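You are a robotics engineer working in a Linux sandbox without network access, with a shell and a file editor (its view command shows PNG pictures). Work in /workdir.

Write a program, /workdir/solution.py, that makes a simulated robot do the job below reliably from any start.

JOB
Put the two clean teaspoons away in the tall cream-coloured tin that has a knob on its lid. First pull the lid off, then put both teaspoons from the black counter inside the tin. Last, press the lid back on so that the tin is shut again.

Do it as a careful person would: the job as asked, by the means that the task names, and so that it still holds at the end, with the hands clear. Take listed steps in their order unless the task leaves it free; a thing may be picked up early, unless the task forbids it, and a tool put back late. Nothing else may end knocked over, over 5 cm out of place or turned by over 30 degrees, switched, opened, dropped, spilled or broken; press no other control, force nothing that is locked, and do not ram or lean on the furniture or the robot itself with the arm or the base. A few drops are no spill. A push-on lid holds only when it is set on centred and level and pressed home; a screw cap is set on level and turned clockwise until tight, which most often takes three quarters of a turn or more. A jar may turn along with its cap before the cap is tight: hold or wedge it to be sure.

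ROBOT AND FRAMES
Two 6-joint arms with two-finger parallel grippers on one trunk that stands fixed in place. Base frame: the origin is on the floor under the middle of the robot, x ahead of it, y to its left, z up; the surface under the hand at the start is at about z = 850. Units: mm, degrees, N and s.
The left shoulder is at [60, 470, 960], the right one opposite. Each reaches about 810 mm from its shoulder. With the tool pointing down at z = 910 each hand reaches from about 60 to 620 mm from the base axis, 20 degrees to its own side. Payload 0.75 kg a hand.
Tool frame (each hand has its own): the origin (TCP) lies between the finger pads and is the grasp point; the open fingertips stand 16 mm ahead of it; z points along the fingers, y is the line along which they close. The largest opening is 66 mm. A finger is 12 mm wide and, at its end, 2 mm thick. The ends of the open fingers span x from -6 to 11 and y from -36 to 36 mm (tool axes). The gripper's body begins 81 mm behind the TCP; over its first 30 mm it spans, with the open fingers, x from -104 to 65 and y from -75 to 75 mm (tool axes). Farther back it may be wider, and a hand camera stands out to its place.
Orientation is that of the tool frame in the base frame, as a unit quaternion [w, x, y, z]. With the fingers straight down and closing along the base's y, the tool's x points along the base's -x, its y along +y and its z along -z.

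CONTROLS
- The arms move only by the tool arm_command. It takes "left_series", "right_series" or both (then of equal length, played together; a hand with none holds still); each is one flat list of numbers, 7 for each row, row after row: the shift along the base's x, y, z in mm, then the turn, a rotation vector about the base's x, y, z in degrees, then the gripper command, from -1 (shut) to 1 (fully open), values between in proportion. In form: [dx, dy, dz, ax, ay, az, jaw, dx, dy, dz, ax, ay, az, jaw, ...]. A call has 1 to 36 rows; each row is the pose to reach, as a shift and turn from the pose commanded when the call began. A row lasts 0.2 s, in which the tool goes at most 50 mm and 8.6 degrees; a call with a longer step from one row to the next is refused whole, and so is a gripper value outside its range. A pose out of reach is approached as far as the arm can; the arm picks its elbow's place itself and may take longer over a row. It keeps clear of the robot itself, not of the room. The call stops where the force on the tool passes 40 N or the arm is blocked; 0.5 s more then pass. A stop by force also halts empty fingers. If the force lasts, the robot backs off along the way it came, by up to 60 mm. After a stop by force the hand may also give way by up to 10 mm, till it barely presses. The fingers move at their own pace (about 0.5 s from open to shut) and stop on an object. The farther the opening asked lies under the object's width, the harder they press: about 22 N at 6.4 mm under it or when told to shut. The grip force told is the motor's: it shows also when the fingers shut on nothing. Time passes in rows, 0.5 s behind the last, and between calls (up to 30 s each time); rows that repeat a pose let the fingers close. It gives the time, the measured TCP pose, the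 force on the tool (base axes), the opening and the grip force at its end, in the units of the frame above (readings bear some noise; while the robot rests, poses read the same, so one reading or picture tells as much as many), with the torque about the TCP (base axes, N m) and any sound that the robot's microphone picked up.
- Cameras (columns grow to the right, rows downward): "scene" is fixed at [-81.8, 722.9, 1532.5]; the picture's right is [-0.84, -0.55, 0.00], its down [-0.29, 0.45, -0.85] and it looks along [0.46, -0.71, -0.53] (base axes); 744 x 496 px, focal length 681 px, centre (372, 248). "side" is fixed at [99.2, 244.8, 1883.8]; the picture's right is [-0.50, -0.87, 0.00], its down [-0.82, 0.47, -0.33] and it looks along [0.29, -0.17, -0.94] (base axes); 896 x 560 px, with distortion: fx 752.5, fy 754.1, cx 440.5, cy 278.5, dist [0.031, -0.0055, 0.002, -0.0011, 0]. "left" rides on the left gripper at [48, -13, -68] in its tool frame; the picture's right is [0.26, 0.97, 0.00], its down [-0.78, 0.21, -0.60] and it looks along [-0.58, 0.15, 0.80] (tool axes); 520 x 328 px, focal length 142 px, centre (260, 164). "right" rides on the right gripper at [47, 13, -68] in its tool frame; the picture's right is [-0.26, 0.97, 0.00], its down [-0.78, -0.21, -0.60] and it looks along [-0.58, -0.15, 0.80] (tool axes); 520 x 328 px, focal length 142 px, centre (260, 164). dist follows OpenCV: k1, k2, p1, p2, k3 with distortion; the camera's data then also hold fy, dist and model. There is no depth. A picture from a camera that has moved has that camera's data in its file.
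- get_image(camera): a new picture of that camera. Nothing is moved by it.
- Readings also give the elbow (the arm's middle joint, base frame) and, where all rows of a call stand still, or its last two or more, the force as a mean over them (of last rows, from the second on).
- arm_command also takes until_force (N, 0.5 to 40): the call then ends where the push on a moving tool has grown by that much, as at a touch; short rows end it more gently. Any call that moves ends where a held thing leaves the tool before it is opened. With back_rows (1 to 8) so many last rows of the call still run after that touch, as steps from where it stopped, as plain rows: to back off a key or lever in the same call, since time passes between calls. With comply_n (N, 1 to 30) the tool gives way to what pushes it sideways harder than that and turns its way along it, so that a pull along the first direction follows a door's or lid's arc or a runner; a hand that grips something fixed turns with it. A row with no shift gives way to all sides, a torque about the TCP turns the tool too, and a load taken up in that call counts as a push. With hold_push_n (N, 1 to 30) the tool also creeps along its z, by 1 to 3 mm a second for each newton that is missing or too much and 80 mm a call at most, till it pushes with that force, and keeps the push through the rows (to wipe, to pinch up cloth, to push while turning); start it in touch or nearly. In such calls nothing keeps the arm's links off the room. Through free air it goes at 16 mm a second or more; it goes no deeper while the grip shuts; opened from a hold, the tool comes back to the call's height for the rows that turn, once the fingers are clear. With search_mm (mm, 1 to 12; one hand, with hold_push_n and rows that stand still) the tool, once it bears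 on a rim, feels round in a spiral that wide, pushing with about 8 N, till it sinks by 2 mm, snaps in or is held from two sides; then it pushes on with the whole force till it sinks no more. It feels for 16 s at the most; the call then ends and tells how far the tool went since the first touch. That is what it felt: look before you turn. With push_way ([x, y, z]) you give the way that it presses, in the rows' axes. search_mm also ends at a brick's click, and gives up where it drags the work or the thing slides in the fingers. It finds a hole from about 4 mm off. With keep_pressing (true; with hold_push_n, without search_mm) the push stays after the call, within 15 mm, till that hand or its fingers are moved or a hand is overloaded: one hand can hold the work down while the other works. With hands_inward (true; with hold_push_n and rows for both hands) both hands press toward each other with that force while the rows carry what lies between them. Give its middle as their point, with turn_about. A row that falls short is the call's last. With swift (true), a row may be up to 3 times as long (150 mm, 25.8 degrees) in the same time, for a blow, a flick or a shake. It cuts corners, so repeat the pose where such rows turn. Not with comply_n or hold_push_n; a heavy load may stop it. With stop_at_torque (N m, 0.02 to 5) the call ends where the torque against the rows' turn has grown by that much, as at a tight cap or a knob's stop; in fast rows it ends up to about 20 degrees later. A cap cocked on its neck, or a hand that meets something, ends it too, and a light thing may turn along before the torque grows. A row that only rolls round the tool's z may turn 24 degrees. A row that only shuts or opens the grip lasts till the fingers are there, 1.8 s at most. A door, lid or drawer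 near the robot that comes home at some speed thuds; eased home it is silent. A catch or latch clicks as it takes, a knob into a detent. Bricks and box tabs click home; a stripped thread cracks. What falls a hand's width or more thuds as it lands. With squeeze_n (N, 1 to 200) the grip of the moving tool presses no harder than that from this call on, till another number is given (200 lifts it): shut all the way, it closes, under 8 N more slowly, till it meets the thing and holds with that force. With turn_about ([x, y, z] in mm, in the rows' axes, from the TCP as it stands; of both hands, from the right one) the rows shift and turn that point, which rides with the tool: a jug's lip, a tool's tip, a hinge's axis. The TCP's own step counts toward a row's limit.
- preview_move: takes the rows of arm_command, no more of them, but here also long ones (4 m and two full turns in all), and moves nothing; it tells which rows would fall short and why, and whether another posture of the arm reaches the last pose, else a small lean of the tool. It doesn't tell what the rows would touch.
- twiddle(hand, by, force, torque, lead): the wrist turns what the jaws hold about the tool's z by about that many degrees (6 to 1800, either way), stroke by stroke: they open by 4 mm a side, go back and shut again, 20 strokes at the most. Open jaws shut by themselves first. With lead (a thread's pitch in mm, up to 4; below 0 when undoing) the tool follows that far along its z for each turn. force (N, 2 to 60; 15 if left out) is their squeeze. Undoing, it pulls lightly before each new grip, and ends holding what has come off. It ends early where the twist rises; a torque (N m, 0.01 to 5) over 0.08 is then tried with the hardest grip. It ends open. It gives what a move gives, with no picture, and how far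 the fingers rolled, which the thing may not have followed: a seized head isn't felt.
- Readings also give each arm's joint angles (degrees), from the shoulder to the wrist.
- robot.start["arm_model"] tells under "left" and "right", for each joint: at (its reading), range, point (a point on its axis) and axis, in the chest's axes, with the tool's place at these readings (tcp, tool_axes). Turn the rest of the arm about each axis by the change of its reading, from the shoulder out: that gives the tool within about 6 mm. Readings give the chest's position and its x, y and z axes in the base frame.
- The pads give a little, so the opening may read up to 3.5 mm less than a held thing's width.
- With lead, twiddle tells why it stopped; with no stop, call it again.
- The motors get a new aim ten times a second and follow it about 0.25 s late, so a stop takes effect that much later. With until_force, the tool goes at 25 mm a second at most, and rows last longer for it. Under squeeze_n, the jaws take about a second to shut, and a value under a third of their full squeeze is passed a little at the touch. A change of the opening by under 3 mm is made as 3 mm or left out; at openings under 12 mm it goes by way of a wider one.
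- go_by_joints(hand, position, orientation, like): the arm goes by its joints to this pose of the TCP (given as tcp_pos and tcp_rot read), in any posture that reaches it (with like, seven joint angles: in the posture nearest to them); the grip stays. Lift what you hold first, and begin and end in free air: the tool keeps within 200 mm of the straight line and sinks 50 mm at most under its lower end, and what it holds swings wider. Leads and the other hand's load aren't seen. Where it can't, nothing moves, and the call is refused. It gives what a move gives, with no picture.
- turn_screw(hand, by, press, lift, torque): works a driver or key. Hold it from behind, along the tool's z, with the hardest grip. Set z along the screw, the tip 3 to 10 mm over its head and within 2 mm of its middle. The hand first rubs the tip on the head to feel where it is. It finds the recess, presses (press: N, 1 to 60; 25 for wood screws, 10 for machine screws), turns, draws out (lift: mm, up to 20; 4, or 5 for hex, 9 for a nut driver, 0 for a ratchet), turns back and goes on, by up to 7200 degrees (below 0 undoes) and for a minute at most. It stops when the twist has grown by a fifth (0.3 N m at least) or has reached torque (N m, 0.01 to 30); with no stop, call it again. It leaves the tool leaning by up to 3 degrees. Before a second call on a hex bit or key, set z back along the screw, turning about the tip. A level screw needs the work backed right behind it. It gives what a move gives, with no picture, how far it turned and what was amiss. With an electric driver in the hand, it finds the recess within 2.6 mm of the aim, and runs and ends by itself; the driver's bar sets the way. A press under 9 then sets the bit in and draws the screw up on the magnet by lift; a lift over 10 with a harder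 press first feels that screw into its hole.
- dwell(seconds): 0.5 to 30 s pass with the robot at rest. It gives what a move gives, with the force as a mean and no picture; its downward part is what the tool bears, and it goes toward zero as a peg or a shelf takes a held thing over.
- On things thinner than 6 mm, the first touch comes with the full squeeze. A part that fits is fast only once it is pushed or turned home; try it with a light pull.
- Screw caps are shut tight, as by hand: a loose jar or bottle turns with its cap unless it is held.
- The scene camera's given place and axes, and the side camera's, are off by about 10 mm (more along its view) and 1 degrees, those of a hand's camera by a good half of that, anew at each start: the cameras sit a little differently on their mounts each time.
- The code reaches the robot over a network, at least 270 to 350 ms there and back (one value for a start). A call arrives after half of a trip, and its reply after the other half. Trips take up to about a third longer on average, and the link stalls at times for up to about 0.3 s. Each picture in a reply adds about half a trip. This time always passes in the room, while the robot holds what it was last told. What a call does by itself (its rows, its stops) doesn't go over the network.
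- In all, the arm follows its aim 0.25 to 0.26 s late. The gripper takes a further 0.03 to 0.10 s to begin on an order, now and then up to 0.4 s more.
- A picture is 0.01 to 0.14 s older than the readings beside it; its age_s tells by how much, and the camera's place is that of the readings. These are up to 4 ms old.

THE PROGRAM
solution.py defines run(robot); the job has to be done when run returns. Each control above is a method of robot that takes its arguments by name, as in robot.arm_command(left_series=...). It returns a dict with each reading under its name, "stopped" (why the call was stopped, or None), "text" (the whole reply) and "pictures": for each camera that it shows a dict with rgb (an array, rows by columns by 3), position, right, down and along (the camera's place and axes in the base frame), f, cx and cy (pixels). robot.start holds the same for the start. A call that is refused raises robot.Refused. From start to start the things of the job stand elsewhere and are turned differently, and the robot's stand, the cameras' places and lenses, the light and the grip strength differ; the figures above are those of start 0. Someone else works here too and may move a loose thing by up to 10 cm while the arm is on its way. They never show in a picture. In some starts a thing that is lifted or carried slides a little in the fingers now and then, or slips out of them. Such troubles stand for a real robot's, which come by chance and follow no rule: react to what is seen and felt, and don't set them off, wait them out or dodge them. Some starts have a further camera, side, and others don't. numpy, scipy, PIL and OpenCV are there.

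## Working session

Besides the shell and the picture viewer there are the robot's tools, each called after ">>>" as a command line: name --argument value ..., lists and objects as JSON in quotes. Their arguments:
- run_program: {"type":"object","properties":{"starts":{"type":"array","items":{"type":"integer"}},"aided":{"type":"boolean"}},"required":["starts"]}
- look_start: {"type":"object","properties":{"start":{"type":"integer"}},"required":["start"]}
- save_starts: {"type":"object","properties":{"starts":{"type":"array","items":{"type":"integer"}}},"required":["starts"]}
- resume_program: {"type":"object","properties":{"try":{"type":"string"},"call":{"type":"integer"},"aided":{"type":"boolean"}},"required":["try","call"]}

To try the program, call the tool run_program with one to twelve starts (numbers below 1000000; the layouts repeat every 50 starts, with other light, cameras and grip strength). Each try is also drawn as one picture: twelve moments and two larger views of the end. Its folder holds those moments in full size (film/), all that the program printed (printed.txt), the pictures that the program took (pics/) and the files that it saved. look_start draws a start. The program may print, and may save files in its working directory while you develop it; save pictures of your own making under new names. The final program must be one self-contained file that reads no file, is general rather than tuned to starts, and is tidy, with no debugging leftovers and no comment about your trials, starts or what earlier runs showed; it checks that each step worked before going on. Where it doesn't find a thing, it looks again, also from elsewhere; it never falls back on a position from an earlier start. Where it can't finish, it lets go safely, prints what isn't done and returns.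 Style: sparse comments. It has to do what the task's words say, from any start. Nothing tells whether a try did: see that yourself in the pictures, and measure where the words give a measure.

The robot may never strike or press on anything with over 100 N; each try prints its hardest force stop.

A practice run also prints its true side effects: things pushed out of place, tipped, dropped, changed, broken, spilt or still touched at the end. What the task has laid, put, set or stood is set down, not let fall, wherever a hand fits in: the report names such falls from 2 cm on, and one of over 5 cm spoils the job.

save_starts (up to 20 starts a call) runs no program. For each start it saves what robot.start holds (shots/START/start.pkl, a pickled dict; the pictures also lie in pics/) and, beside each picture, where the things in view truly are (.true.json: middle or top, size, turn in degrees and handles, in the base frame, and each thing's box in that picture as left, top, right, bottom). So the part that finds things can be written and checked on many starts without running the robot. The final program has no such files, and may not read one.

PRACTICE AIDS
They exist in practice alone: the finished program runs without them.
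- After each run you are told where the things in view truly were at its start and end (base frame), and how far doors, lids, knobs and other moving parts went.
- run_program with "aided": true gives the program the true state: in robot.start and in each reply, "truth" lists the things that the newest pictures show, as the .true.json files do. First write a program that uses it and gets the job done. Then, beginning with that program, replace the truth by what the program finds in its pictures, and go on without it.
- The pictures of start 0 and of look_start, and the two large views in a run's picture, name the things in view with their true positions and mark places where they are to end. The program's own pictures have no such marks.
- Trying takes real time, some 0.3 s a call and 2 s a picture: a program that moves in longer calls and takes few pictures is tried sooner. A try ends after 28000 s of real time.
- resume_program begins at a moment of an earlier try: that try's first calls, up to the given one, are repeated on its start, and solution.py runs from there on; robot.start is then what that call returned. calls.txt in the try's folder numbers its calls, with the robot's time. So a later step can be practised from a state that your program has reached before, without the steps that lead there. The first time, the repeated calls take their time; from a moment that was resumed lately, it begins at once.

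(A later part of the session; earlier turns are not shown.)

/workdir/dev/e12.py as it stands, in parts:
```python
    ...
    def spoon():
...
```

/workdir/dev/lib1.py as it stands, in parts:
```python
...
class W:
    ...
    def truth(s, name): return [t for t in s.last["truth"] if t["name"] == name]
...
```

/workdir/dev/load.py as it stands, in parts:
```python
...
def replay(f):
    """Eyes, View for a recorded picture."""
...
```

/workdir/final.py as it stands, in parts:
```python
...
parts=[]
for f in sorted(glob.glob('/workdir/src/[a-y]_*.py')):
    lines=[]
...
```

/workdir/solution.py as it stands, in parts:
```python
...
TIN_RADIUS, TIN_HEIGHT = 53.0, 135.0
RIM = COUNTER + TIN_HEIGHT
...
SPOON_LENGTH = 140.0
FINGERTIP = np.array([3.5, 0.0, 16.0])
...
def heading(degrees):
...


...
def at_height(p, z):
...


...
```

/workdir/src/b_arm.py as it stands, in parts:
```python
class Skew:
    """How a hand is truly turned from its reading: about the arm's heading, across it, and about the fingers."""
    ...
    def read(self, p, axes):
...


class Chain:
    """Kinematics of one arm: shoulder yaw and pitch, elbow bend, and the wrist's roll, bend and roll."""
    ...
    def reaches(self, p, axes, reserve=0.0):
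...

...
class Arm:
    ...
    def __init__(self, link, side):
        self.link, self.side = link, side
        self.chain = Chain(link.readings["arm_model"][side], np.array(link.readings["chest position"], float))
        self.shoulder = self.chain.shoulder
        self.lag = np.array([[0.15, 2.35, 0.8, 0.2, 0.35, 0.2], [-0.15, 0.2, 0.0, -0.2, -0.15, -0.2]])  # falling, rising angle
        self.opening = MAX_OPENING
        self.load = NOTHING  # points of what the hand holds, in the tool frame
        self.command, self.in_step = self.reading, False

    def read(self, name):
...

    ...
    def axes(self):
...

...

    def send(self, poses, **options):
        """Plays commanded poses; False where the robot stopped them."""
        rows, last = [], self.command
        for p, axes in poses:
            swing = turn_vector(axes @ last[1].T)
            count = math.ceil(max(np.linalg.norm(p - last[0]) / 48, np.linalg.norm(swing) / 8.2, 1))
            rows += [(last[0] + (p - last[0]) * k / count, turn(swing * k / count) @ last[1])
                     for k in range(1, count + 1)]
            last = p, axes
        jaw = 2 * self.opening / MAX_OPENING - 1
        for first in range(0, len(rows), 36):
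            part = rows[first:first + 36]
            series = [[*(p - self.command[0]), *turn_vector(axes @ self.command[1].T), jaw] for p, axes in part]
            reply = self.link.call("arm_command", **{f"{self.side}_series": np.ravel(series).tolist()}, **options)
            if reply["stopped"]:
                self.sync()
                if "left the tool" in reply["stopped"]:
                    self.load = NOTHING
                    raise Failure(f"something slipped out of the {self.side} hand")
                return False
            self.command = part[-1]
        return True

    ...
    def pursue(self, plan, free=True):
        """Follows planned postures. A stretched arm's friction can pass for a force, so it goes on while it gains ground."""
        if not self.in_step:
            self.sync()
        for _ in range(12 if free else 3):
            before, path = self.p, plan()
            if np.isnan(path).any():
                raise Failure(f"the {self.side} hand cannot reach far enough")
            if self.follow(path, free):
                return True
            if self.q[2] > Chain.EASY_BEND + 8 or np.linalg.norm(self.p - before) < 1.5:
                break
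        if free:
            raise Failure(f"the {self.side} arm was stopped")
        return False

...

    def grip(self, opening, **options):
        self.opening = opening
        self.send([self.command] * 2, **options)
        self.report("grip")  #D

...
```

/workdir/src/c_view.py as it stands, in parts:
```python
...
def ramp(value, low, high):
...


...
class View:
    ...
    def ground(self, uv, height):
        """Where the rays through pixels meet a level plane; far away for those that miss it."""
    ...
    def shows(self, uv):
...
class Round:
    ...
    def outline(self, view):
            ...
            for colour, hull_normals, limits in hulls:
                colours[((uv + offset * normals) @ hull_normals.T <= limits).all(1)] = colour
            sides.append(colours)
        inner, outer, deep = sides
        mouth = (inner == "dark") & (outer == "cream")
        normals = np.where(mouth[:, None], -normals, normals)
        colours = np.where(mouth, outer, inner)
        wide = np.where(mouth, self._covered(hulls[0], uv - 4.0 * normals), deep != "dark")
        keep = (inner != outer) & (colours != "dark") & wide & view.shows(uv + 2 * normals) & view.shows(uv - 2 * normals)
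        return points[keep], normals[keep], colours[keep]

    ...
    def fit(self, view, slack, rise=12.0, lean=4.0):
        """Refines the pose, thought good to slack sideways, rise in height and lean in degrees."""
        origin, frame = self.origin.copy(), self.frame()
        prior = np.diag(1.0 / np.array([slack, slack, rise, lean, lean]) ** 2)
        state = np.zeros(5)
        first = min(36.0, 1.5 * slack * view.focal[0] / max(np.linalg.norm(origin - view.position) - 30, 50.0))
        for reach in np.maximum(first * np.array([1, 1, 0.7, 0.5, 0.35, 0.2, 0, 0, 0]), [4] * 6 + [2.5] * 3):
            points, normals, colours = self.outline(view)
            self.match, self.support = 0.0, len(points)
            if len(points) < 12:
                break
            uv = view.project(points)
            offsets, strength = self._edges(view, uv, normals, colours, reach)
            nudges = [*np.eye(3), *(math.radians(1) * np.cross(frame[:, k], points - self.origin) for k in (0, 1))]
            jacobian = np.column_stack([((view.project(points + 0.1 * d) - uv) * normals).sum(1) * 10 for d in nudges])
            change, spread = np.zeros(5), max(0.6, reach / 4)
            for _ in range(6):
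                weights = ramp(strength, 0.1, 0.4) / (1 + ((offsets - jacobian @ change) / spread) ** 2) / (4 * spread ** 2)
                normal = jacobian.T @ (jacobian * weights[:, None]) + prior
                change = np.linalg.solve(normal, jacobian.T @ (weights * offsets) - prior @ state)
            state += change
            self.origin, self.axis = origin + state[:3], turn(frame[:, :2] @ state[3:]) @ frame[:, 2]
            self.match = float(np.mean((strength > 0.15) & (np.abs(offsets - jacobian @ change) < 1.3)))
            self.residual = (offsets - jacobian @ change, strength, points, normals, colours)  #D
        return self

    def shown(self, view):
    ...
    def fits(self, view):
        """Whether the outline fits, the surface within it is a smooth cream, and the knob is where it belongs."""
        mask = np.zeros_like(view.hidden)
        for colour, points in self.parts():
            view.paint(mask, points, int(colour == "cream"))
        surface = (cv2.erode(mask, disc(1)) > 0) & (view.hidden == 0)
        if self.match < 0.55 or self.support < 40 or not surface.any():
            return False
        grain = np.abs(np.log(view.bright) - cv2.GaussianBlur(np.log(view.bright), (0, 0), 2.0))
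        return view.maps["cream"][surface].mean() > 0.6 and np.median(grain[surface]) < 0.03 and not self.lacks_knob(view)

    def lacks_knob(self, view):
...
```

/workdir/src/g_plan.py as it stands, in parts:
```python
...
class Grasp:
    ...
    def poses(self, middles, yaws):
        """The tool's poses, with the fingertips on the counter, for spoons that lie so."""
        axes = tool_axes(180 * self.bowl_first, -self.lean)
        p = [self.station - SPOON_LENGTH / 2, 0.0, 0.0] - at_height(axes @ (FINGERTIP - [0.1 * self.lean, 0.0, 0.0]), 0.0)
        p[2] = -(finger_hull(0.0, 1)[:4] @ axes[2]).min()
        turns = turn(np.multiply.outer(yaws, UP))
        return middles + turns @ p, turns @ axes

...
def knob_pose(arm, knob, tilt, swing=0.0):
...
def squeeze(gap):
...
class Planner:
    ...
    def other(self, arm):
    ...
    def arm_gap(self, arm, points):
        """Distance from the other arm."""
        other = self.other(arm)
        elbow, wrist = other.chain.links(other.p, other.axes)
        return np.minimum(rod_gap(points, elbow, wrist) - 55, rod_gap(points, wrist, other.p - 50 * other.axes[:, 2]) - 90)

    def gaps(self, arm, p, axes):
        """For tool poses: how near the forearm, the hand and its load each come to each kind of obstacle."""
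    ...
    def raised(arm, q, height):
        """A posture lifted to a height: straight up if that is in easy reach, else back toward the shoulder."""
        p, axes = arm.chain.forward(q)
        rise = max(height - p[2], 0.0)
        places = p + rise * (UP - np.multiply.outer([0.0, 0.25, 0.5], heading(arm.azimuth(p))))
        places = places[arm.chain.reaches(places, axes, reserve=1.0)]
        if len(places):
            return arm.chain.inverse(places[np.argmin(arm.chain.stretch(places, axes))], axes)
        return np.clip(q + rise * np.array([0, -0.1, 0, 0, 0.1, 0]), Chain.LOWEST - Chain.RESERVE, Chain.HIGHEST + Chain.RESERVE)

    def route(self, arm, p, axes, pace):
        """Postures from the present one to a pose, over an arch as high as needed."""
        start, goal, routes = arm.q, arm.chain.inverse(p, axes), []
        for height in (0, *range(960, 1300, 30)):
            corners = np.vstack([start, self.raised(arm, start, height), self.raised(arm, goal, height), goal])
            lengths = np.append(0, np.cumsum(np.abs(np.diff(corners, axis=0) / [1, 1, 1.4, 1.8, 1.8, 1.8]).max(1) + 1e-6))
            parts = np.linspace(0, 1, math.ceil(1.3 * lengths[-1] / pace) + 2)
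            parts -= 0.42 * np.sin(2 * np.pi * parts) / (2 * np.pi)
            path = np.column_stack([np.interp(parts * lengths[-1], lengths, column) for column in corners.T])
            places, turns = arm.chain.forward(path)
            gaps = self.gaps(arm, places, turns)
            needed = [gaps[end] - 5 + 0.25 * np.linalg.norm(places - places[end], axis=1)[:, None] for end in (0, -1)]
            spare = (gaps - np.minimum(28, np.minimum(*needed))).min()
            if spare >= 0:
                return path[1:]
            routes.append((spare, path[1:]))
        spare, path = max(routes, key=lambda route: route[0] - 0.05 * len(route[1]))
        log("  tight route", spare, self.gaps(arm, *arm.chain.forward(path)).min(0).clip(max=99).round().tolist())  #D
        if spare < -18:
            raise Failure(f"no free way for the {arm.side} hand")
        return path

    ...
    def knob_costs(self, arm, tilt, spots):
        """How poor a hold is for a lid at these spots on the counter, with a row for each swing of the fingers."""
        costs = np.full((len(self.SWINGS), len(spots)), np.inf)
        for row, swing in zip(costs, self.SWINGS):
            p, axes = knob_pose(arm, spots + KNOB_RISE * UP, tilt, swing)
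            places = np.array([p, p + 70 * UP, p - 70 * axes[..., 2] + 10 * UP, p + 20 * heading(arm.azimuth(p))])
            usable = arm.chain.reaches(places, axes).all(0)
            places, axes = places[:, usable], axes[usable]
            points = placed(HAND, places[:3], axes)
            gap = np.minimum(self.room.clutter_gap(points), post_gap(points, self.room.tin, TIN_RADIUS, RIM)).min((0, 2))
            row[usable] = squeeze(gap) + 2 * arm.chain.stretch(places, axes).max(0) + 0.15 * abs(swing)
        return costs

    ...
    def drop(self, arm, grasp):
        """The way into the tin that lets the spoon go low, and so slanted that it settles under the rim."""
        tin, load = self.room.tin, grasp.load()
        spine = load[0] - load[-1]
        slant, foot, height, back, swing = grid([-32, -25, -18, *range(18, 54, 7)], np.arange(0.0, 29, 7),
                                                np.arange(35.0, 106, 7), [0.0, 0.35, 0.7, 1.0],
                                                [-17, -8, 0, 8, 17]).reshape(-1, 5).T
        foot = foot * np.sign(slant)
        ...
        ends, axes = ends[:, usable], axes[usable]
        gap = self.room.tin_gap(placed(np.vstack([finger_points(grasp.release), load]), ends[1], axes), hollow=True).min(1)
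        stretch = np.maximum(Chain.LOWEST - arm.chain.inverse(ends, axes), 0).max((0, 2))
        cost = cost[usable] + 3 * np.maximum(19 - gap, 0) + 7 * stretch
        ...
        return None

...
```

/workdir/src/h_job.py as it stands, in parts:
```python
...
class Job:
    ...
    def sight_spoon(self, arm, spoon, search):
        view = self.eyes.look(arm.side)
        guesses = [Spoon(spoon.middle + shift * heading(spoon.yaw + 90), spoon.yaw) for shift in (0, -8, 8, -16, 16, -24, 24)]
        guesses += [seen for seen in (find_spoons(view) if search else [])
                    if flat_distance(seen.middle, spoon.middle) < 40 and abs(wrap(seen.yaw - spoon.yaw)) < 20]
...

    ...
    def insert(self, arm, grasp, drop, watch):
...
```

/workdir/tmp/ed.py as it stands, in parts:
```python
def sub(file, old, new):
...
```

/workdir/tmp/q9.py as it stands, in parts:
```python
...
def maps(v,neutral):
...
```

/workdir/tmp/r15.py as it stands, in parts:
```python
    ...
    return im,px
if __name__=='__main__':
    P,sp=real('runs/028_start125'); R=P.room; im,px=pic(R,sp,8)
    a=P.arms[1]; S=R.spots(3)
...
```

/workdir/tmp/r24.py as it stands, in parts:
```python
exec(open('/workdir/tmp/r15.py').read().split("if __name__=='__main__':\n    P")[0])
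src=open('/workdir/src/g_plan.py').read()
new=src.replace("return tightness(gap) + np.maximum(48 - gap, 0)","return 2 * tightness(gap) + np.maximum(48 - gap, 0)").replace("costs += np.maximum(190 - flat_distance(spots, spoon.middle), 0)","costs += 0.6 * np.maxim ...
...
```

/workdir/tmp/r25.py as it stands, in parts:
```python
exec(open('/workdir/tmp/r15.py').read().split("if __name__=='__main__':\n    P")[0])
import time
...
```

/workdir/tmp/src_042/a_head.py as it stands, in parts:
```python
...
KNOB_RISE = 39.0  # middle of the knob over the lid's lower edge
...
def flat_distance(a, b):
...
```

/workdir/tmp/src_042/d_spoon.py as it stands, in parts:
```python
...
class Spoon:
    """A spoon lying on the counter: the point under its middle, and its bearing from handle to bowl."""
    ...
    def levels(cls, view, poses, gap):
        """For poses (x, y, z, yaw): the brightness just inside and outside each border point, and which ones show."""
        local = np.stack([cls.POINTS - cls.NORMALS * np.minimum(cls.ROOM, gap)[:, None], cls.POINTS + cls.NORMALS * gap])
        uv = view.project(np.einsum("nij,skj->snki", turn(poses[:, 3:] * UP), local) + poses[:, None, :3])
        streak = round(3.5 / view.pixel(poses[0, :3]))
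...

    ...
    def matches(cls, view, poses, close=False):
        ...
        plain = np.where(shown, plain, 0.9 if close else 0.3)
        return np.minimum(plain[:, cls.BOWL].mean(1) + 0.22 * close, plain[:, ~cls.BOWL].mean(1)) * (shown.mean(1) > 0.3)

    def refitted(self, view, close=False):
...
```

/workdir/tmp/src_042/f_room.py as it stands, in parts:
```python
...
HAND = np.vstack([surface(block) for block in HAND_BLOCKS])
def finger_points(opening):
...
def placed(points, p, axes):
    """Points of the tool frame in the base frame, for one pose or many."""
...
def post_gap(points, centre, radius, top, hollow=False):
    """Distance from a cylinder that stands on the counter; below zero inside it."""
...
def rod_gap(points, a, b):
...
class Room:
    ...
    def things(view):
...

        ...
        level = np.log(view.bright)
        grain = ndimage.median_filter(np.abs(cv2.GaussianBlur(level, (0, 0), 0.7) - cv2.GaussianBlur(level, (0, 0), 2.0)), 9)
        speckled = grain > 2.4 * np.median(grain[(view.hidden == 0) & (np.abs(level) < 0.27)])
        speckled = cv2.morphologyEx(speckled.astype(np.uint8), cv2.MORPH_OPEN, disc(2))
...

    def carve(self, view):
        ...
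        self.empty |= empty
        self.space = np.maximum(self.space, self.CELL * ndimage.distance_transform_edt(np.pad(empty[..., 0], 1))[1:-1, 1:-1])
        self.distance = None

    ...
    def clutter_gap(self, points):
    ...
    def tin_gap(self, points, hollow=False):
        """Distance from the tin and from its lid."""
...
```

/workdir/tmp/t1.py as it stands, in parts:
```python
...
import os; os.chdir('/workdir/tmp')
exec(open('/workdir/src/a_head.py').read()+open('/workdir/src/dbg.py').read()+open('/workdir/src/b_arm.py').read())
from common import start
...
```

```bash
cd /workdir; python3 - <<'E'
import sys; sys.path.insert(0,'/workdir/tmp')
from ed import sub
S='/workdir/src/'
f=S+'b_arm.py'
sub(f,'''        self.lag = np.array([[0.15, 2.35, 0.8, 0.2, 0.35, 0.2], [-0.15, 0.2, 0.0, -0.2, -0.15, -0.2]])  # falling, rising angle
''','''        self.lag = np.array([[0.15, 2.35, 0.8, 0.2, 0.35, 0.2],  # of a falling angle
                             [-0.15, 0.2, 0.0, -0.2, -0.15, -0.2]])  # of a rising one
''')
sub(f,'''"""Follows planned postures. A stretched arm's friction can pass for a force, so it goes on while it gains ground."""''',
 '''"""Follows planned postures. A stretched arm's friction can pass for a force, so it goes on while it gains."""''')
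sub(f,'def send(self, poses, **options):','def send(self, poses):')
sub(f,'np.ravel(series).tolist()}, **options)','np.ravel(series).tolist()})')
sub(f,'def grip(self, opening, **options):','def grip(self, opening):')
sub(f,'self.send([self.command] * 2, **options)','self.send([self.command] * 2)')
f=S+'c_view.py'
sub(f,'''        keep = (inner != outer) & (colours != "dark") & wide & view.shows(uv + 2 * normals) & view.shows(uv - 2 * normals)
''','''        shown = view.shows(uv + 2 * normals) & view.shows(uv - 2 * normals)
        keep = (inner != outer) & (colours != "dark") & wide & shown
''')
sub(f,'''                weights = ramp(strength, 0.1, 0.4) / (1 + ((offsets - jacobian @ change) / spread) ** 2) / (4 * spread ** 2)
''','''                weights = 0.25 * ramp(strength, 0.1, 0.4) / (spread ** 2 + (offsets - jacobian @ change) ** 2)
''')
sub(f,'''        return view.maps["cream"][surface].mean() > 0.6 and np.median(grain[surface]) < 0.03 and not self.lacks_knob(view)
''','''        smooth = np.median(grain[surface]) < 0.03
        return smooth and view.maps["cream"][surface].mean() > 0.6 and not self.lacks_knob(view)
''')
f=S+'d_spoon.py'
sub(f,'''        local = np.stack([cls.POINTS - cls.NORMALS * np.minimum(cls.ROOM, gap)[:, None], cls.POINTS + cls.NORMALS * gap])
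''','''        local = cls.POINTS + np.stack([-cls.NORMALS * np.minimum(cls.ROOM, gap)[:, None], cls.NORMALS * gap])
''')
sub(f,'''        return np.minimum(plain[:, cls.BOWL].mean(1) + 0.22 * close, plain[:, ~cls.BOWL].mean(1)) * (shown.mean(1) > 0.3)
''','''        bowl, handle = plain[:, cls.BOWL].mean(1), plain[:, ~cls.BOWL].mean(1)
        return np.minimum(bowl + 0.22 * close, handle) * (shown.mean(1) > 0.3)
''')
f=S+'f_room.py'
sub(f,'''        grain = ndimage.median_filter(np.abs(cv2.GaussianBlur(level, (0, 0), 0.7) - cv2.GaussianBlur(level, (0, 0), 2.0)), 9)
''','''        fine, coarse = (cv2.GaussianBlur(level, (0, 0), blur) for blur in (0.7, 2.0))
        grain = ndimage.median_filter(np.abs(fine - coarse), 9)
''')
sub(f,'''        self.space = np.maximum(self.space, self.CELL * ndimage.distance_transform_edt(np.pad(empty[..., 0], 1))[1:-1, 1:-1])
''','''        space = ndimage.distance_transform_edt(np.pad(empty[..., 0], 1))[1:-1, 1:-1]
        self.space = np.maximum(self.space, self.CELL * space)
''')
f=S+'g_plan.py'
sub(f,'''        p = [self.station - SPOON_LENGTH / 2, 0.0, 0.0] - at_height(axes @ (FINGERTIP - [0.1 * self.lean, 0.0, 0.0]), 0.0)
''','''        p = [self.station - SPOON_LENGTH / 2, 0.0, 0.0] - axes @ (FINGERTIP - [0.1 * self.lean, 0.0, 0.0])
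''')
sub(f,'''        return np.minimum(rod_gap(points, elbow, wrist) - 55, rod_gap(points, wrist, other.p - 50 * other.axes[:, 2]) - 90)
''','''        palm = other.p - 50 * other.axes[:, 2]
        return np.minimum(rod_gap(points, elbow, wrist) - 55, rod_gap(points, wrist, palm) - 90)
''')
sub(f,'''        return np.clip(q + rise * np.array([0, -0.1, 0, 0, 0.1, 0]), Chain.LOWEST - Chain.RESERVE, Chain.HIGHEST + Chain.RESERVE)
''','''        swung = q + rise * np.array([0, -0.1, 0, 0, 0.1, 0])
        return np.clip(swung, Chain.LOWEST - Chain.RESERVE, Chain.HIGHEST + Chain.RESERVE)
''')
sub(f,'''            lengths = np.append(0, np.cumsum(np.abs(np.diff(corners, axis=0) / [1, 1, 1.4, 1.8, 1.8, 1.8]).max(1) + 1e-6))
''','''            legs = np.abs(np.diff(corners, axis=0) / [1, 1, 1.4, 1.8, 1.8, 1.8]).max(1)
            lengths = np.append(0, np.cumsum(legs + 1e-6))
''')
sub(f,'''            gap = np.minimum(self.room.clutter_gap(points), post_gap(points, self.room.tin, TIN_RADIUS, RIM)).min((0, 2))
            row[usable] = squeeze(gap) + 2 *''','''            gaps = np.minimum(self.room.clutter_gap(points), post_gap(points, self.room.tin, TIN_RADIUS, RIM))
            row[usable] = squeeze(gaps.min((0, 2))) + 2 *''')
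sub(f,'''        gap = self.room.tin_gap(placed(np.vstack([finger_points(grasp.release), load]), ends[1], axes), hollow=True).min(1)
''','''        inside = placed(np.vstack([finger_points(grasp.release), load]), ends[1], axes)
        gap = self.room.tin_gap(inside, hollow=True).min(1)
''')
f=S+'h_job.py'
sub(f,'''        guesses = [Spoon(spoon.middle + shift * heading(spoon.yaw + 90), spoon.yaw) for shift in (0, -8, 8, -16, 16, -24, 24)]
''','''        across = heading(spoon.yaw + 90)
        guesses = [Spoon(spoon.middle + shift * across, spoon.yaw) for shift in (0, -8, 8, -16, 16, -24, 24)]
''')
E
python3 final.py; cp solution.py tmp/final_a.py; python3 tmp/r25.py 039_start225; python3 tmp/r23.py 039_start225 | head -3; sed -n '1,30p;1350,1400p' solution.py
```

```text
1809 lines; longest 120
666
039_start225 right [ 560. -272.  850.] 36 0 248 gaps 21.0 27.0 0.7s relay 3.0s
[680, -248] 51 0 232 hand gaps 4.0 6.0 pick 178 right 78,0,24 None
[536, 16] none
[560, -272] 36 0 101 hand gaps 21.0 27.0 pick 178 right 78,0,24 None
"""Put both teaspoons into the cream tin: pull the lid, stow the spoons, press the lid home."""
import contextlib
import itertools
import math
import re
from dataclasses import dataclass

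import cv2
import numpy as np
from scipy import ndimage
from scipy.optimize import least_squares
from scipy.spatial.transform import Rotation

UP = np.array([0.0, 0.0, 1.0])
COUNTER = 850.0
TIN_RADIUS, TIN_HEIGHT = 53.0, 135.0
RIM = COUNTER + TIN_HEIGHT
LID_RADIUS = 56.0
KNOB_RISE = 39.0  # middle of the knob over the lid's lower edge
LID_SHUT = RIM - 14.0  # height of that edge on the shut tin
SPOON_LENGTH = 140.0
FINGERTIP = np.array([3.5, 0.0, 16.0])
MAX_OPENING, SPOON_OPENING = 66.0, 32.0
NOTHING = np.zeros((0, 3))


class Failure(Exception):
    """A step did not work."""


        self.first = eyes.look(arm.side)

    def drift(self):
        """How far the tin has slid; None if it has been moved more than a little."""
        view = self.eyes.look(self.arm.side)
        view.paint(view.hidden, self.origin + revolve([(72.0, -20.0), (72.0, 90.0)]))
        self.first.hidden = view.hidden
        before, now = (Round(TIN, self.origin).fit(shot, 10.0, 0.5, 0.5) for shot in (self.first, view))
        if now.match < 0.7 * before.match or flat_distance(now.origin, before.origin) > 15:
            return None
        return at_height(now.origin - before.origin, 0.0)


class Job:
    PARKED = 0, 330, 20, 190
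    PERCHES = [((45, 450, 24), (45, 400, 0), (15, 500, 15)), ((55, 480, 15), (28, 400, 10), (-8, 450, 15))]

    def __init__(self, robot):
        self.link = Link(robot)
        self.arms = [Arm(self.link, side) for side in ("left", "right")]
        self.eyes = Eyes(self.link, self.arms)
        self.room = Room()
        self.plan = Planner(self.arms, self.eyes, self.room)
        self.troubles = (Failure, ValueError, robot.Refused)
        self.perches = itertools.cycle(self.PERCHES)
        self.spoons, self.unsure = [], False  # those on the counter, and whether they have to be sought afresh
        self.stowed, self.shut = 0, True

    def attempt(self, step, tries=4):
        """Repeats a step until it works; each step begins by looking how things stand."""
        for left in reversed(range(tries)):
            try:
                return step()
            except self.troubles as trouble:
                self.clear_hands()
                if not left:
                    raise Failure(str(trouble)) from trouble

    # Getting about

    def travel(self, arm, p, axes):
        if not arm.chain.reaches(p, axes, reserve=1.0):
            raise Failure(f"the {arm.side} hand cannot reach {np.round(p).tolist()}")
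        other = self.plan.other(arm)
        if not len(other.load) and self.plan.crowded(arm, p, axes):
            self.go(other, *self.perch_pose(other, *self.PARKED))
        self.go(arm, p, axes)

    def go(self, arm, p, axes):
        arm.pursue(lambda: self.plan.route(arm, p, axes, 3.0 if len(arm.load) else 4.5))
```

>>> run_program --starts '[1000,1001,1002,1003,1004,1005,1006,1007,1008,1009,1010,1011]' --aided false

```text
start 1000: the program ran to its end; ended at 495 s after 232 calls; force stops 0; side effects: none; picture: runs/045_start1000/film.png
truly, at the start (base frame, mm): tea canister middle [448.0, -19.0, 917.0], turned -178.0 degrees; teaspoon middle [410.0, 200.0, 857.0], turned -90.0 degrees; teaspoon middle [430.0, -190.0, 857.0], turned -90.0 degrees; lid middle [448.0, -19.0, 993.0], turned -178.0 degrees; can of tomatoes middle [330.0, 0.0, 905.0], turned -90.0 degrees; ramekin middle [350.0, -360.0, 873.0], turned -90.0 degrees
truly, at the end (base frame, mm): tea canister middle [444.0, -23.0, 917.0], turned -179.0 degrees; teaspoon middle [447.0, -21.0, 906.0], turned 125.0 degrees; teaspoon middle [442.0, -22.0, 906.0], turned 46.0 degrees; ramekin middle [350.0, -360.0, 873.0], turned -90.0 degrees; kitchen scale middle [390.0, -580.0, 859.0], turned -90.0 degrees; mortar middle [598.0, -412.0, 895.0], turned -90.0 degrees; pestle middle [620.0, -620.0, 869.0], turned -65.0 degrees
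truly, parts that move: dial turns from 0 (shut) to 355 (open) degrees: 0 at the start, 0 to 0 on the way, 0 at the end

start 1001: the program ran to its end; ended at 571 s after 269 calls; force stops 0; side effects: none; picture: runs/045_start1001/film.png
truly, at the start (base frame, mm): tea canister middle [569.0, -12.0, 917.0], turned 75.0 degrees; teaspoon middle [410.0, 150.0, 857.0], turned -90.0 degrees; teaspoon middle [430.0, -240.0, 857.0], turned -90.0 degrees; can of tomatoes middle [330.0, -50.0, 905.0], turned -90.0 degrees; lid middle [569.0, -12.0, 993.0], turned 75.0 degrees; ramekin middle [350.0, -410.0, 873.0], turned -90.0 degrees
truly, at the end (base frame, mm): tea canister middle [655.0, 27.0, 917.0], turned 75.0 degrees; teaspoon middle [648.0, 24.0, 907.0], turned 112.0 degrees; teaspoon middle [651.0, 32.0, 907.0], turned 35.0 degrees; ramekin middle [350.0, -410.0, 873.0], turned -90.0 degrees; garlic bulb middle [569.0, 469.0, 877.0], turned -90.0 degrees; kitchen scale middle [390.0, -630.0, 859.0], turned -90.0 degrees; mortar middle [598.0, -462.0, 895.0], turned -90.0 degrees; garlic skin middle [558.0, 466.0, 866.0], turned -90.0 degrees; garlic skin middle [563.0, 455.0, 866.0], turned -90.0 degrees; garlic skin middle [579.0, 457.0, 866.0], turned -90.0 degrees; garlic skin middle [579.0, 474.0, 866.0], turned -90.0 degrees; kitchen scale tare button middle [304.0, -685.0, 869.0], slid to -0.0 (shut 0.0, open 2.0); pestle middle [620.0, -670.0, 869.0], turned -65.0 degrees
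truly, parts that move: kitchen scale tare button slides from 0 (shut) to 2 (open) mm: -0 at the start, -0 to -0 on the way, -0 at the end; dial turns from 0 (shut) to 355 (open) degrees: 0 at the start, 0 to 0 on the way, 0 at the end
Stopped: there is no way to carry the lid.
Not done: the tin is not shut.

start 1002: the program ran to its end; ended at 366 s after 183 calls; force stops 0; side effects: none; picture: runs/045_start1002/film.png
truly, at the start (base frame, mm): tea canister middle [550.0, 32.0, 917.0], turned 115.0 degrees; teaspoon middle [410.0, 350.0, 857.0], turned -90.0 degrees; teaspoon middle [430.0, -40.0, 857.0], turned -90.0 degrees; can of tomatoes middle [330.0, 150.0, 905.0], turned -90.0 degrees; kitchen scale tare button middle [304.0, -485.0, 869.0], slid to -0.0 (shut 0.0, open 2.0); kitchen scale middle [390.0, -430.0, 859.0], turned -90.0 degrees; lid middle [550.0, 32.0, 993.0], turned 115.0 degrees; ramekin middle [350.0, -210.0, 873.0], turned -90.0 degrees; pestle middle [620.0, -470.0, 869.0], turned -65.0 degrees; mortar middle [598.0, -262.0, 895.0], turned -90.0 degrees
truly, at the end (base frame, mm): tea canister middle [550.0, 32.0, 917.0], turned 116.0 degrees; teaspoon middle [561.0, 25.0, 916.0], turned 140.0 degrees; teaspoon middle [548.0, 33.0, 905.0], turned 61.0 degrees; kitchen scale middle [390.0, -430.0, 859.0], turned -90.0 degrees; pestle middle [620.0, -470.0, 869.0], turned -65.0 degrees; garlic bulb middle [569.0, 669.0, 877.0], turned -90.0 degrees; garlic skin middle [563.0, 656.0, 866.0], turned -90.0 degrees; garlic skin middle [558.0, 667.0, 866.0], turned -90.0 degrees; ramekin middle [350.0, -210.0, 873.0], turned -90.0 degrees; mortar middle [598.0, -262.0, 895.0], turned -90.0 degrees; garlic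 skin middle [578.0, 657.0, 866.0], turned -90.0 degrees; garlic skin middle [579.0, 674.0, 866.0], turned -90.0 degrees; can of tomatoes middle [330.0, 150.0, 905.0], turned -90.0 degrees; induction plate middle [495.0, -810.0, 882.0], turned -90.0 degrees
truly, parts that move: kitchen scale tare button slides from 0 (shut) to 2 (open) mm: -0 at the start, -0 to -0 on the way, -0 at the end; dial turns from 0 (shut) to 355 (open) degrees: 0 at the start, 0 to 0 on the way, 0 at the end; left crockery cupboard door turns from 0 (shut) to 108 (open) degrees: 0 at the start, 0 to 0 on the way, 0 at the end; right crockery cupboard door turns from 0 (shut) to 108 (open) degrees: 0 at the start, 0 to 0 on the way, 0 at the end

start 1003: the program ran to its end; ended at 341 s after 182 calls; force stops 0; side effects: none; picture: runs/045_start1003/film.png
truly, at the start (base frame, mm): tea canister middle [527.0, 36.0, 917.0], turned -129.0 degrees; teaspoon middle [460.0, 200.0, 857.0], turned -90.0 degrees; teaspoon middle [480.0, -190.0, 857.0], turned -90.0 degrees; can of tomatoes middle [380.0, 0.0, 905.0], turned -90.0 degrees; ramekin middle [400.0, -360.0, 873.0], turned -90.0 degrees; lid middle [527.0, 36.0, 993.0], turned -129.0 degrees; kitchen scale tare button middle [354.0, -635.0, 869.0], slid to -0.0 (shut 0.0, open 2.0); kitchen scale middle [440.0, -580.0, 859.0], turned -90.0 degrees; mortar middle [648.0, -412.0, 895.0], turned -90.0 degrees
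truly, at the end (base frame, mm): tea canister middle [527.0, 36.0, 917.0], turned -129.0 degrees; teaspoon middle [531.0, 42.0, 906.0], turned 144.0 degrees; teaspoon middle [527.0, 36.0, 906.0], turned -103.0 degrees; ramekin middle [400.0, -360.0, 873.0], turned -90.0 degrees; kitchen scale middle [440.0, -580.0, 859.0], turned -90.0 degrees; kitchen scale tare button middle [354.0, -635.0, 869.0], slid to -0.0 (shut 0.0, open 2.0); garlic bulb middle [619.0, 519.0, 877.0], turned -90.0 degrees; garlic skin middle [608.0, 517.0, 866.0], turned -90.0 degrees; garlic skin middle [613.0, 506.0, 866.0], turned -90.0 degrees; mortar middle [648.0, -412.0, 895.0], turned -90.0 degrees; garlic skin middle [628.0, 507.0, 866.0], turned -90.0 degrees; pestle middle [670.0, -620.0, 869.0], turned -65.0 degrees
truly, parts that move: kitchen scale tare button slides from 0 (shut) to 2 (open) mm: -0 at the start, -0 to -0 on the way, -0 at the end

start 1004: the program ran to its end; ended at 428 s after 209 calls; force stops 0; side effects: none; picture: runs/045_start1004/film.png
truly, at the start (base frame, mm): tea canister middle [637.0, 126.0, 917.0], turned 70.0 degrees; teaspoon middle [510.0, 200.0, 857.0], turned -90.0 degrees; teaspoon middle [530.0, -190.0, 857.0], turned -90.0 degrees; can of tomatoes middle [430.0, 0.0, 905.0], turned -90.0 degrees; lid middle [637.0, 126.0, 993.0], turned 70.0 degrees; ramekin middle [450.0, -360.0, 873.0], turned -90.0 degrees
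truly, at the end (base frame, mm): tea canister middle [637.0, 128.0, 917.0], turned 69.0 degrees; teaspoon middle [649.0, 121.0, 916.0], turned 146.0 degrees; teaspoon middle [641.0, 134.0, 907.0], turned 147.0 degrees; ramekin middle [450.0, -360.0, 873.0], turned -90.0 degrees; kitchen scale middle [490.0, -580.0, 859.0], turned -90.0 degrees; kitchen scale tare button middle [404.0, -635.0, 869.0], slid to -0.0 (shut 0.0, open 2.0); garlic bulb middle [669.0, 519.0, 877.0], turned -90.0 degrees; garlic skin middle [658.0, 517.0, 866.0], turned -90.0 degrees; garlic skin middle [663.0, 506.0, 866.0], turned -90.0 degrees; garlic skin middle [678.0, 507.0, 866.0], turned -90.0 degrees; mortar middle [698.0, -412.0, 895.0], turned -90.0 degrees
truly, parts that move: kitchen scale tare button slides from 0 (shut) to 2 (open) mm: -0 at the start, -0 to -0 on the way, -0 at the end

start 1005: the program ran to its end; ended at 341 s after 186 calls; force stops 0; side effects: none; picture: runs/045_start1005/film.png
truly, at the start (base frame, mm): tea canister middle [616.0, 98.0, 917.0], turned -171.0 degrees; teaspoon middle [410.0, 250.0, 857.0], turned -90.0 degrees; teaspoon middle [430.0, -140.0, 857.0], turned -90.0 degrees; can of tomatoes middle [330.0, 50.0, 905.0], turned -90.0 degrees; kitchen scale tare button middle [304.0, -585.0, 869.0], slid to -0.0 (shut 0.0, open 2.0); kitchen scale middle [390.0, -530.0, 859.0], turned -90.0 degrees; ramekin middle [350.0, -310.0, 873.0], turned -90.0 degrees; lid middle [616.0, 98.0, 993.0], turned -171.0 degrees; mortar middle [598.0, -362.0, 895.0], turned -90.0 degrees; pestle middle [620.0, -570.0, 869.0], turned -65.0 degrees
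truly, at the end (base frame, mm): tea canister middle [615.0, 99.0, 917.0], turned -169.0 degrees; teaspoon middle [628.0, 97.0, 915.0], turned 143.0 degrees; teaspoon middle [609.0, 95.0, 907.0], turned 127.0 degrees; kitchen scale middle [390.0, -530.0, 859.0], turned -90.0 degrees; ramekin middle [350.0, -310.0, 873.0], turned -90.0 degrees; mortar middle [598.0, -362.0, 895.0], turned -90.0 degrees; pestle middle [620.0, -570.0, 869.0], turned -65.0 degrees
truly, parts that move: kitchen scale tare button slides from 0 (shut) to 2 (open) mm: -0 at the start, -0 to -0 on the way, -0 at the end

start 1006: the program ran to its end; ended at 351 s after 182 calls; force stops 0; side effects: none; picture: runs/045_start1006/film.png
truly, at the start (base frame, mm): tea canister middle [556.0, -28.0, 917.0], turned -7.0 degrees; teaspoon middle [410.0, 150.0, 857.0], turned -90.0 degrees; teaspoon middle [430.0, -240.0, 857.0], turned -90.0 degrees; can of tomatoes middle [330.0, -50.0, 905.0], turned -90.0 degrees; lid middle [556.0, -28.0, 993.0], turned -7.0 degrees; garlic bulb middle [569.0, 469.0, 877.0], turned -90.0 degrees; garlic skin middle [558.0, 467.0, 866.0], turned -90.0 degrees; garlic skin middle [563.0, 456.0, 866.0], turned -90.0 degrees; garlic skin middle [565.0, 476.0, 866.0], turned -90.0 degrees; garlic skin middle [578.0, 457.0, 866.0], turned -90.0 degrees; garlic skin middle [579.0, 474.0, 866.0], turned -90.0 degrees; ramekin middle [350.0, -410.0, 873.0], turned -90.0 degrees
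truly, at the end (base frame, mm): tea canister middle [556.0, -30.0, 917.0], turned -7.0 degrees; teaspoon middle [564.0, -25.0, 908.0], turned 127.0 degrees; teaspoon middle [564.0, -23.0, 915.0], turned -135.0 degrees; ramekin middle [350.0, -410.0, 873.0], turned -90.0 degrees; garlic bulb middle [569.0, 469.0, 877.0], turned -90.0 degrees; kitchen scale middle [390.0, -630.0, 859.0], turned -90.0 degrees; mortar middle [598.0, -462.0, 895.0], turned -90.0 degrees; garlic skin middle [558.0, 467.0, 866.0], turned -90.0 degrees; garlic skin middle [563.0, 456.0, 866.0], turned -90.0 degrees; garlic skin middle [565.0, 476.0, 866.0], turned -90.0 degrees; garlic skin middle [578.0, 457.0, 866.0], turned -90.0 degrees; garlic skin middle [579.0, 474.0, 866.0], turned -90.0 degrees; kitchen scale tare button middle [304.0, -685.0, 869.0], slid to -0.0 (shut 0.0, open 2.0); pestle middle [620.0, -670.0, 869.0], turned -65.0 degrees
truly, parts that move: kitchen scale tare button slides from 0 (shut) to 2 (open) mm: -0 at the start, -0 to -0 on the way, -0 at the end

start 1007: the program ran to its end; ended at 357 s after 189 calls; force stops 0; side effects: none; picture: runs/045_start1007/film.png
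truly, at the start (base frame, mm): tea canister middle [552.0, 19.0, 917.0], turned -84.0 degrees; teaspoon middle [410.0, 250.0, 857.0], turned -90.0 degrees; teaspoon middle [430.0, -140.0, 857.0], turned -90.0 degrees; can of tomatoes middle [330.0, 50.0, 905.0], turned -90.0 degrees; kitchen scale tare button middle [304.0, -585.0, 869.0], slid to -0.0 (shut 0.0, open 2.0); kitchen scale middle [390.0, -530.0, 859.0], turned -90.0 degrees; ramekin middle [350.0, -310.0, 873.0], turned -90.0 degrees; lid middle [552.0, 19.0, 993.0], turned -84.0 degrees; mortar middle [598.0, -362.0, 895.0], turned -90.0 degrees; pestle middle [620.0, -570.0, 869.0], turned -65.0 degrees
truly, at the end (base frame, mm): tea canister middle [550.0, 21.0, 917.0], turned -84.0 degrees; teaspoon middle [554.0, 26.0, 906.0], turned 139.0 degrees; teaspoon middle [548.0, 22.0, 907.0], turned -122.0 degrees; kitchen scale middle [390.0, -530.0, 859.0], turned -90.0 degrees; ramekin middle [350.0, -310.0, 873.0], turned -90.0 degrees; mortar middle [598.0, -362.0, 895.0], turned -90.0 degrees; garlic skin middle [558.0, 567.0, 866.0], turned -90.0 degrees; garlic skin middle [563.0, 556.0, 866.0], turned -90.0 degrees; garlic skin middle [578.0, 557.0, 866.0], turned -90.0 degrees; pestle middle [620.0, -570.0, 869.0], turned -65.0 degrees
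truly, parts that move: kitchen scale tare button slides from 0 (shut) to 2 (open) mm: -0 at the start, -0 to -0 on the way, -0 at the end

start 1008: the program ran to its end; ended at 373 s after 196 calls; force stops 0; side effects: none; picture: runs/045_start1008/film.png
truly, at the start (base frame, mm): tea canister middle [571.0, 22.0, 917.0], turned 158.0 degrees; teaspoon middle [410.0, 150.0, 857.0], turned -90.0 degrees; teaspoon middle [430.0, -240.0, 857.0], turned -90.0 degrees; can of tomatoes middle [330.0, -50.0, 905.0], turned -90.0 degrees; lid middle [571.0, 22.0, 993.0], turned 158.0 degrees; ramekin middle [350.0, -410.0, 873.0], turned -90.0 degrees
truly, at the end (base frame, mm): tea canister middle [568.0, 22.0, 917.0], turned 158.0 degrees; teaspoon middle [583.0, 22.0, 916.0], turned 146.0 degrees; teaspoon middle [570.0, 19.0, 906.0], turned -133.0 degrees; ramekin middle [350.0, -410.0, 873.0], turned -90.0 degrees; garlic bulb middle [569.0, 469.0, 877.0], turned -90.0 degrees; mortar middle [598.0, -462.0, 895.0], turned -90.0 degrees; kitchen scale middle [390.0, -630.0, 859.0], turned -90.0 degrees; garlic skin middle [563.0, 455.0, 866.0], turned -90.0 degrees; garlic skin middle [579.0, 457.0, 866.0], turned -90.0 degrees; kitchen scale tare button middle [304.0, -685.0, 869.0], slid to -0.0 (shut 0.0, open 2.0); pestle middle [620.0, -670.0, 869.0], turned -65.0 degrees
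truly, parts that move: kitchen scale tare button slides from 0 (shut) to 2 (open) mm: -0 at the start, -0 to -0 on the way, -0 at the end

start 1009: the program ran to its end; ended at 464 s after 226 calls; force stops 0; side effects: none; picture: runs/045_start1009/film.png
truly, at the start (base frame, mm): tea canister middle [594.0, 109.0, 917.0], turned 13.0 degrees; teaspoon middle [460.0, 200.0, 857.0], turned -90.0 degrees; teaspoon middle [480.0, -190.0, 857.0], turned -90.0 degrees; can of tomatoes middle [380.0, 0.0, 905.0], turned -90.0 degrees; lid middle [594.0, 109.0, 993.0], turned 13.0 degrees; ramekin middle [400.0, -360.0, 873.0], turned -90.0 degrees
truly, at the end (base frame, mm): tea canister middle [593.0, 107.0, 917.0], turned 14.0 degrees; teaspoon middle [604.0, 101.0, 915.0], turned 139.0 degrees; teaspoon middle [589.0, 116.0, 906.0], turned -151.0 degrees; ramekin middle [400.0, -360.0, 873.0], turned -90.0 degrees; kitchen scale middle [440.0, -580.0, 859.0], turned -90.0 degrees; kitchen scale tare button middle [354.0, -635.0, 869.0], slid to -0.0 (shut 0.0, open 2.0); garlic bulb middle [619.0, 519.0, 877.0], turned -90.0 degrees; garlic skin middle [608.0, 516.0, 866.0], turned -90.0 degrees; mortar middle [648.0, -412.0, 895.0], turned -90.0 degrees; garlic skin middle [613.0, 505.0, 866.0], turned -90.0 degrees; garlic skin middle [615.0, 526.0, 866.0], turned -90.0 degrees; garlic skin middle [629.0, 507.0, 866.0], turned -90.0 degrees; garlic skin middle [629.0, 524.0, 866.0], turned -90.0 degrees; pestle middle [670.0, -620.0, 869.0], turned -65.0 degrees; lid middle [593.0, 107.0, 993.0], turned 8.0 degrees
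truly, parts that move: kitchen scale tare button slides from 0 (shut) to 2 (open) mm: -0 at the start, -0 to -0 on the way, -0 at the end; dial turns from 0 (shut) to 355 (open) degrees: 0 at the start, 0 to 0 on the way, 0 at the end

start 1010: the program ran to its end; ended at 471 s after 233 calls; force stops 0; side effects: none; picture: runs/045_start1010/film.png
truly, at the start (base frame, mm): tea canister middle [639.0, -112.0, 917.0], turned 55.0 degrees; teaspoon middle [460.0, 200.0, 857.0], turned -90.0 degrees; teaspoon middle [480.0, -190.0, 857.0], turned -90.0 degrees; can of tomatoes middle [380.0, 0.0, 905.0], turned -90.0 degrees; ramekin middle [400.0, -360.0, 873.0], turned -90.0 degrees; lid middle [639.0, -112.0, 993.0], turned 55.0 degrees
truly, at the end (base frame, mm): tea canister middle [643.0, -121.0, 917.0], turned 55.0 degrees; teaspoon middle [632.0, -110.0, 915.0], turned -16.0 degrees; teaspoon middle [641.0, -117.0, 907.0], turned -157.0 degrees; ramekin middle [400.0, -360.0, 873.0], turned -90.0 degrees; kitchen scale middle [440.0, -580.0, 859.0], turned -90.0 degrees; kitchen scale tare button middle [354.0, -635.0, 869.0], slid to -0.0 (shut 0.0, open 2.0); garlic bulb middle [619.0, 519.0, 877.0], turned -90.0 degrees; garlic skin middle [608.0, 517.0, 866.0], turned -90.0 degrees; garlic skin middle [613.0, 506.0, 866.0], turned -90.0 degrees; mortar middle [648.0, -412.0, 895.0], turned -90.0 degrees; garlic skin middle [628.0, 507.0, 866.0], turned -90.0 degrees; pestle middle [670.0, -620.0, 869.0], turned -65.0 degrees
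truly, parts that move: kitchen scale tare button slides from 0 (shut) to 2 (open) mm: -0 at the start, -0 to -0 on the way, -0 at the end; dial turns from 0 (shut) to 355 (open) degrees: 0 at the start, 0 to 0 on the way, 0 at the end

start 1011: the program ran to its end; ended at 354 s after 182 calls; force stops 0; side effects: none; picture: runs/045_start1011/film.png
truly, at the start (base frame, mm): tea canister middle [585.0, -50.0, 917.0], turned -168.0 degrees; teaspoon middle [410.0, 150.0, 857.0], turned -90.0 degrees; teaspoon middle [430.0, -240.0, 857.0], turned -90.0 degrees; can of tomatoes middle [330.0, -50.0, 905.0], turned -90.0 degrees; lid middle [585.0, -50.0, 993.0], turned -168.0 degrees; garlic bulb middle [569.0, 469.0, 877.0], turned -90.0 degrees; garlic skin middle [558.0, 467.0, 866.0], turned -90.0 degrees; garlic skin middle [563.0, 456.0, 866.0], turned -90.0 degrees; garlic skin middle [578.0, 457.0, 866.0], turned -90.0 degrees; ramekin middle [350.0, -410.0, 873.0], turned -90.0 degrees
truly, at the end (base frame, mm): tea canister middle [586.0, -51.0, 917.0], turned -168.0 degrees; teaspoon middle [589.0, -47.0, 905.0], turned -56.0 degrees; teaspoon middle [594.0, -46.0, 914.0], turned -143.0 degrees; ramekin middle [350.0, -410.0, 873.0], turned -90.0 degrees; garlic bulb middle [569.0, 469.0, 877.0], turned -90.0 degrees; kitchen scale middle [390.0, -630.0, 859.0], turned -90.0 degrees; mortar middle [598.0, -462.0, 895.0], turned -90.0 degrees; garlic skin middle [563.0, 456.0, 866.0], turned -90.0 degrees; garlic skin middle [578.0, 457.0, 866.0], turned -90.0 degrees; kitchen scale tare button middle [304.0, -685.0, 869.0], slid to -0.0 (shut 0.0, open 2.0); pestle middle [620.0, -670.0, 869.0], turned -65.0 degrees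; bowl middle [750.0, 450.0, 884.0], turned -90.0 degrees
truly, parts that move: kitchen scale tare button slides from 0 (shut) to 2 (open) mm: -0 at the start, -0 to -0 on the way, -0 at the end
```

```bash
cd /workdir; cat > tmp/r26.py <<'E'
exec(open('/workdir/tmp/r15.py').read().split("if __name__=='__main__':\n    P")[0])
E,v=replay(sorted(glob.glob('runs/044_start329/v*.pkl'))[-1]); a=E.arms[0]; a.chain.skew=Skew(a.shoulder); c=a.chain
print(c.upper,c.fore,c.hand)
for rise in (28,10,-26):
  for res in (0.7,1.0):
    print(rise,res,[(t,max(D for D in range(500,830) if c.reaches(*knob_pose(a,at_height(a.shoulder+D*heading(-35),RIM+KNOB_RISE+rise),t),reserve=res))) for t in (54,60,63,66,72,78,84)])
for t in (57,60,63,66,69):
    p,axes=knob_pose(a,np.array([600,300,889.]),t); print(t,placed(HAND,p,axes)[:,2].min()-850)
import math
o=[]
for s in range(50):
    t=[t for t in truth(s) if t['name']=='tea canister'][0]['centre']
    o.append((s,round(math.hypot(t[0]-60,t[1]-470)),round(math.hypot(t[0]-60,t[1]+470)),t))
print([x[:3] for x in o if 735<max(x[1:3])<800])
rng=np.random.default_rng(0); T=np.array([x[3] for x in o])[rng.integers(50,size=20000)]+rng.uniform(50,100,(20000,1))*heading(rng.uniform(0,360,20000))
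D=np.minimum(flat_distance(T,[60,470,0]),flat_distance(T,[60,-470,0])); print([(d,(D>d).mean().round(3)) for d in range(720,800,10)])
E
python3 tmp/r26.py
```

```text
305.8708877941801 300.0020166598885 199.803128103641Traceback (most recent call last):
  File "/workdir/tmp/r26.py", line 6, in <module>
    print(rise,res,[(t,max(D for D in range(500,830) if c.reaches(*knob_pose(a,at_height(a.shoulder+D*heading(-35),RIM+KNOB_RISE+rise),t),reserve=res))) for t in (54,60,63,66,72,78,84)])
                       ~~~^^^^^^^^^^^^^^^^^^^^^^^^^^^^^^^^^^^^^^^^^^^^^^^^^^^^^^^^^^^^^^^^^^^^^^^^^^^^^^^^^^^^^^^^^^^^^^^^^^^^^^^^^^^^^^^^^^^^^^^^^^^^^
ValueError: max() iterable argument is empty
```

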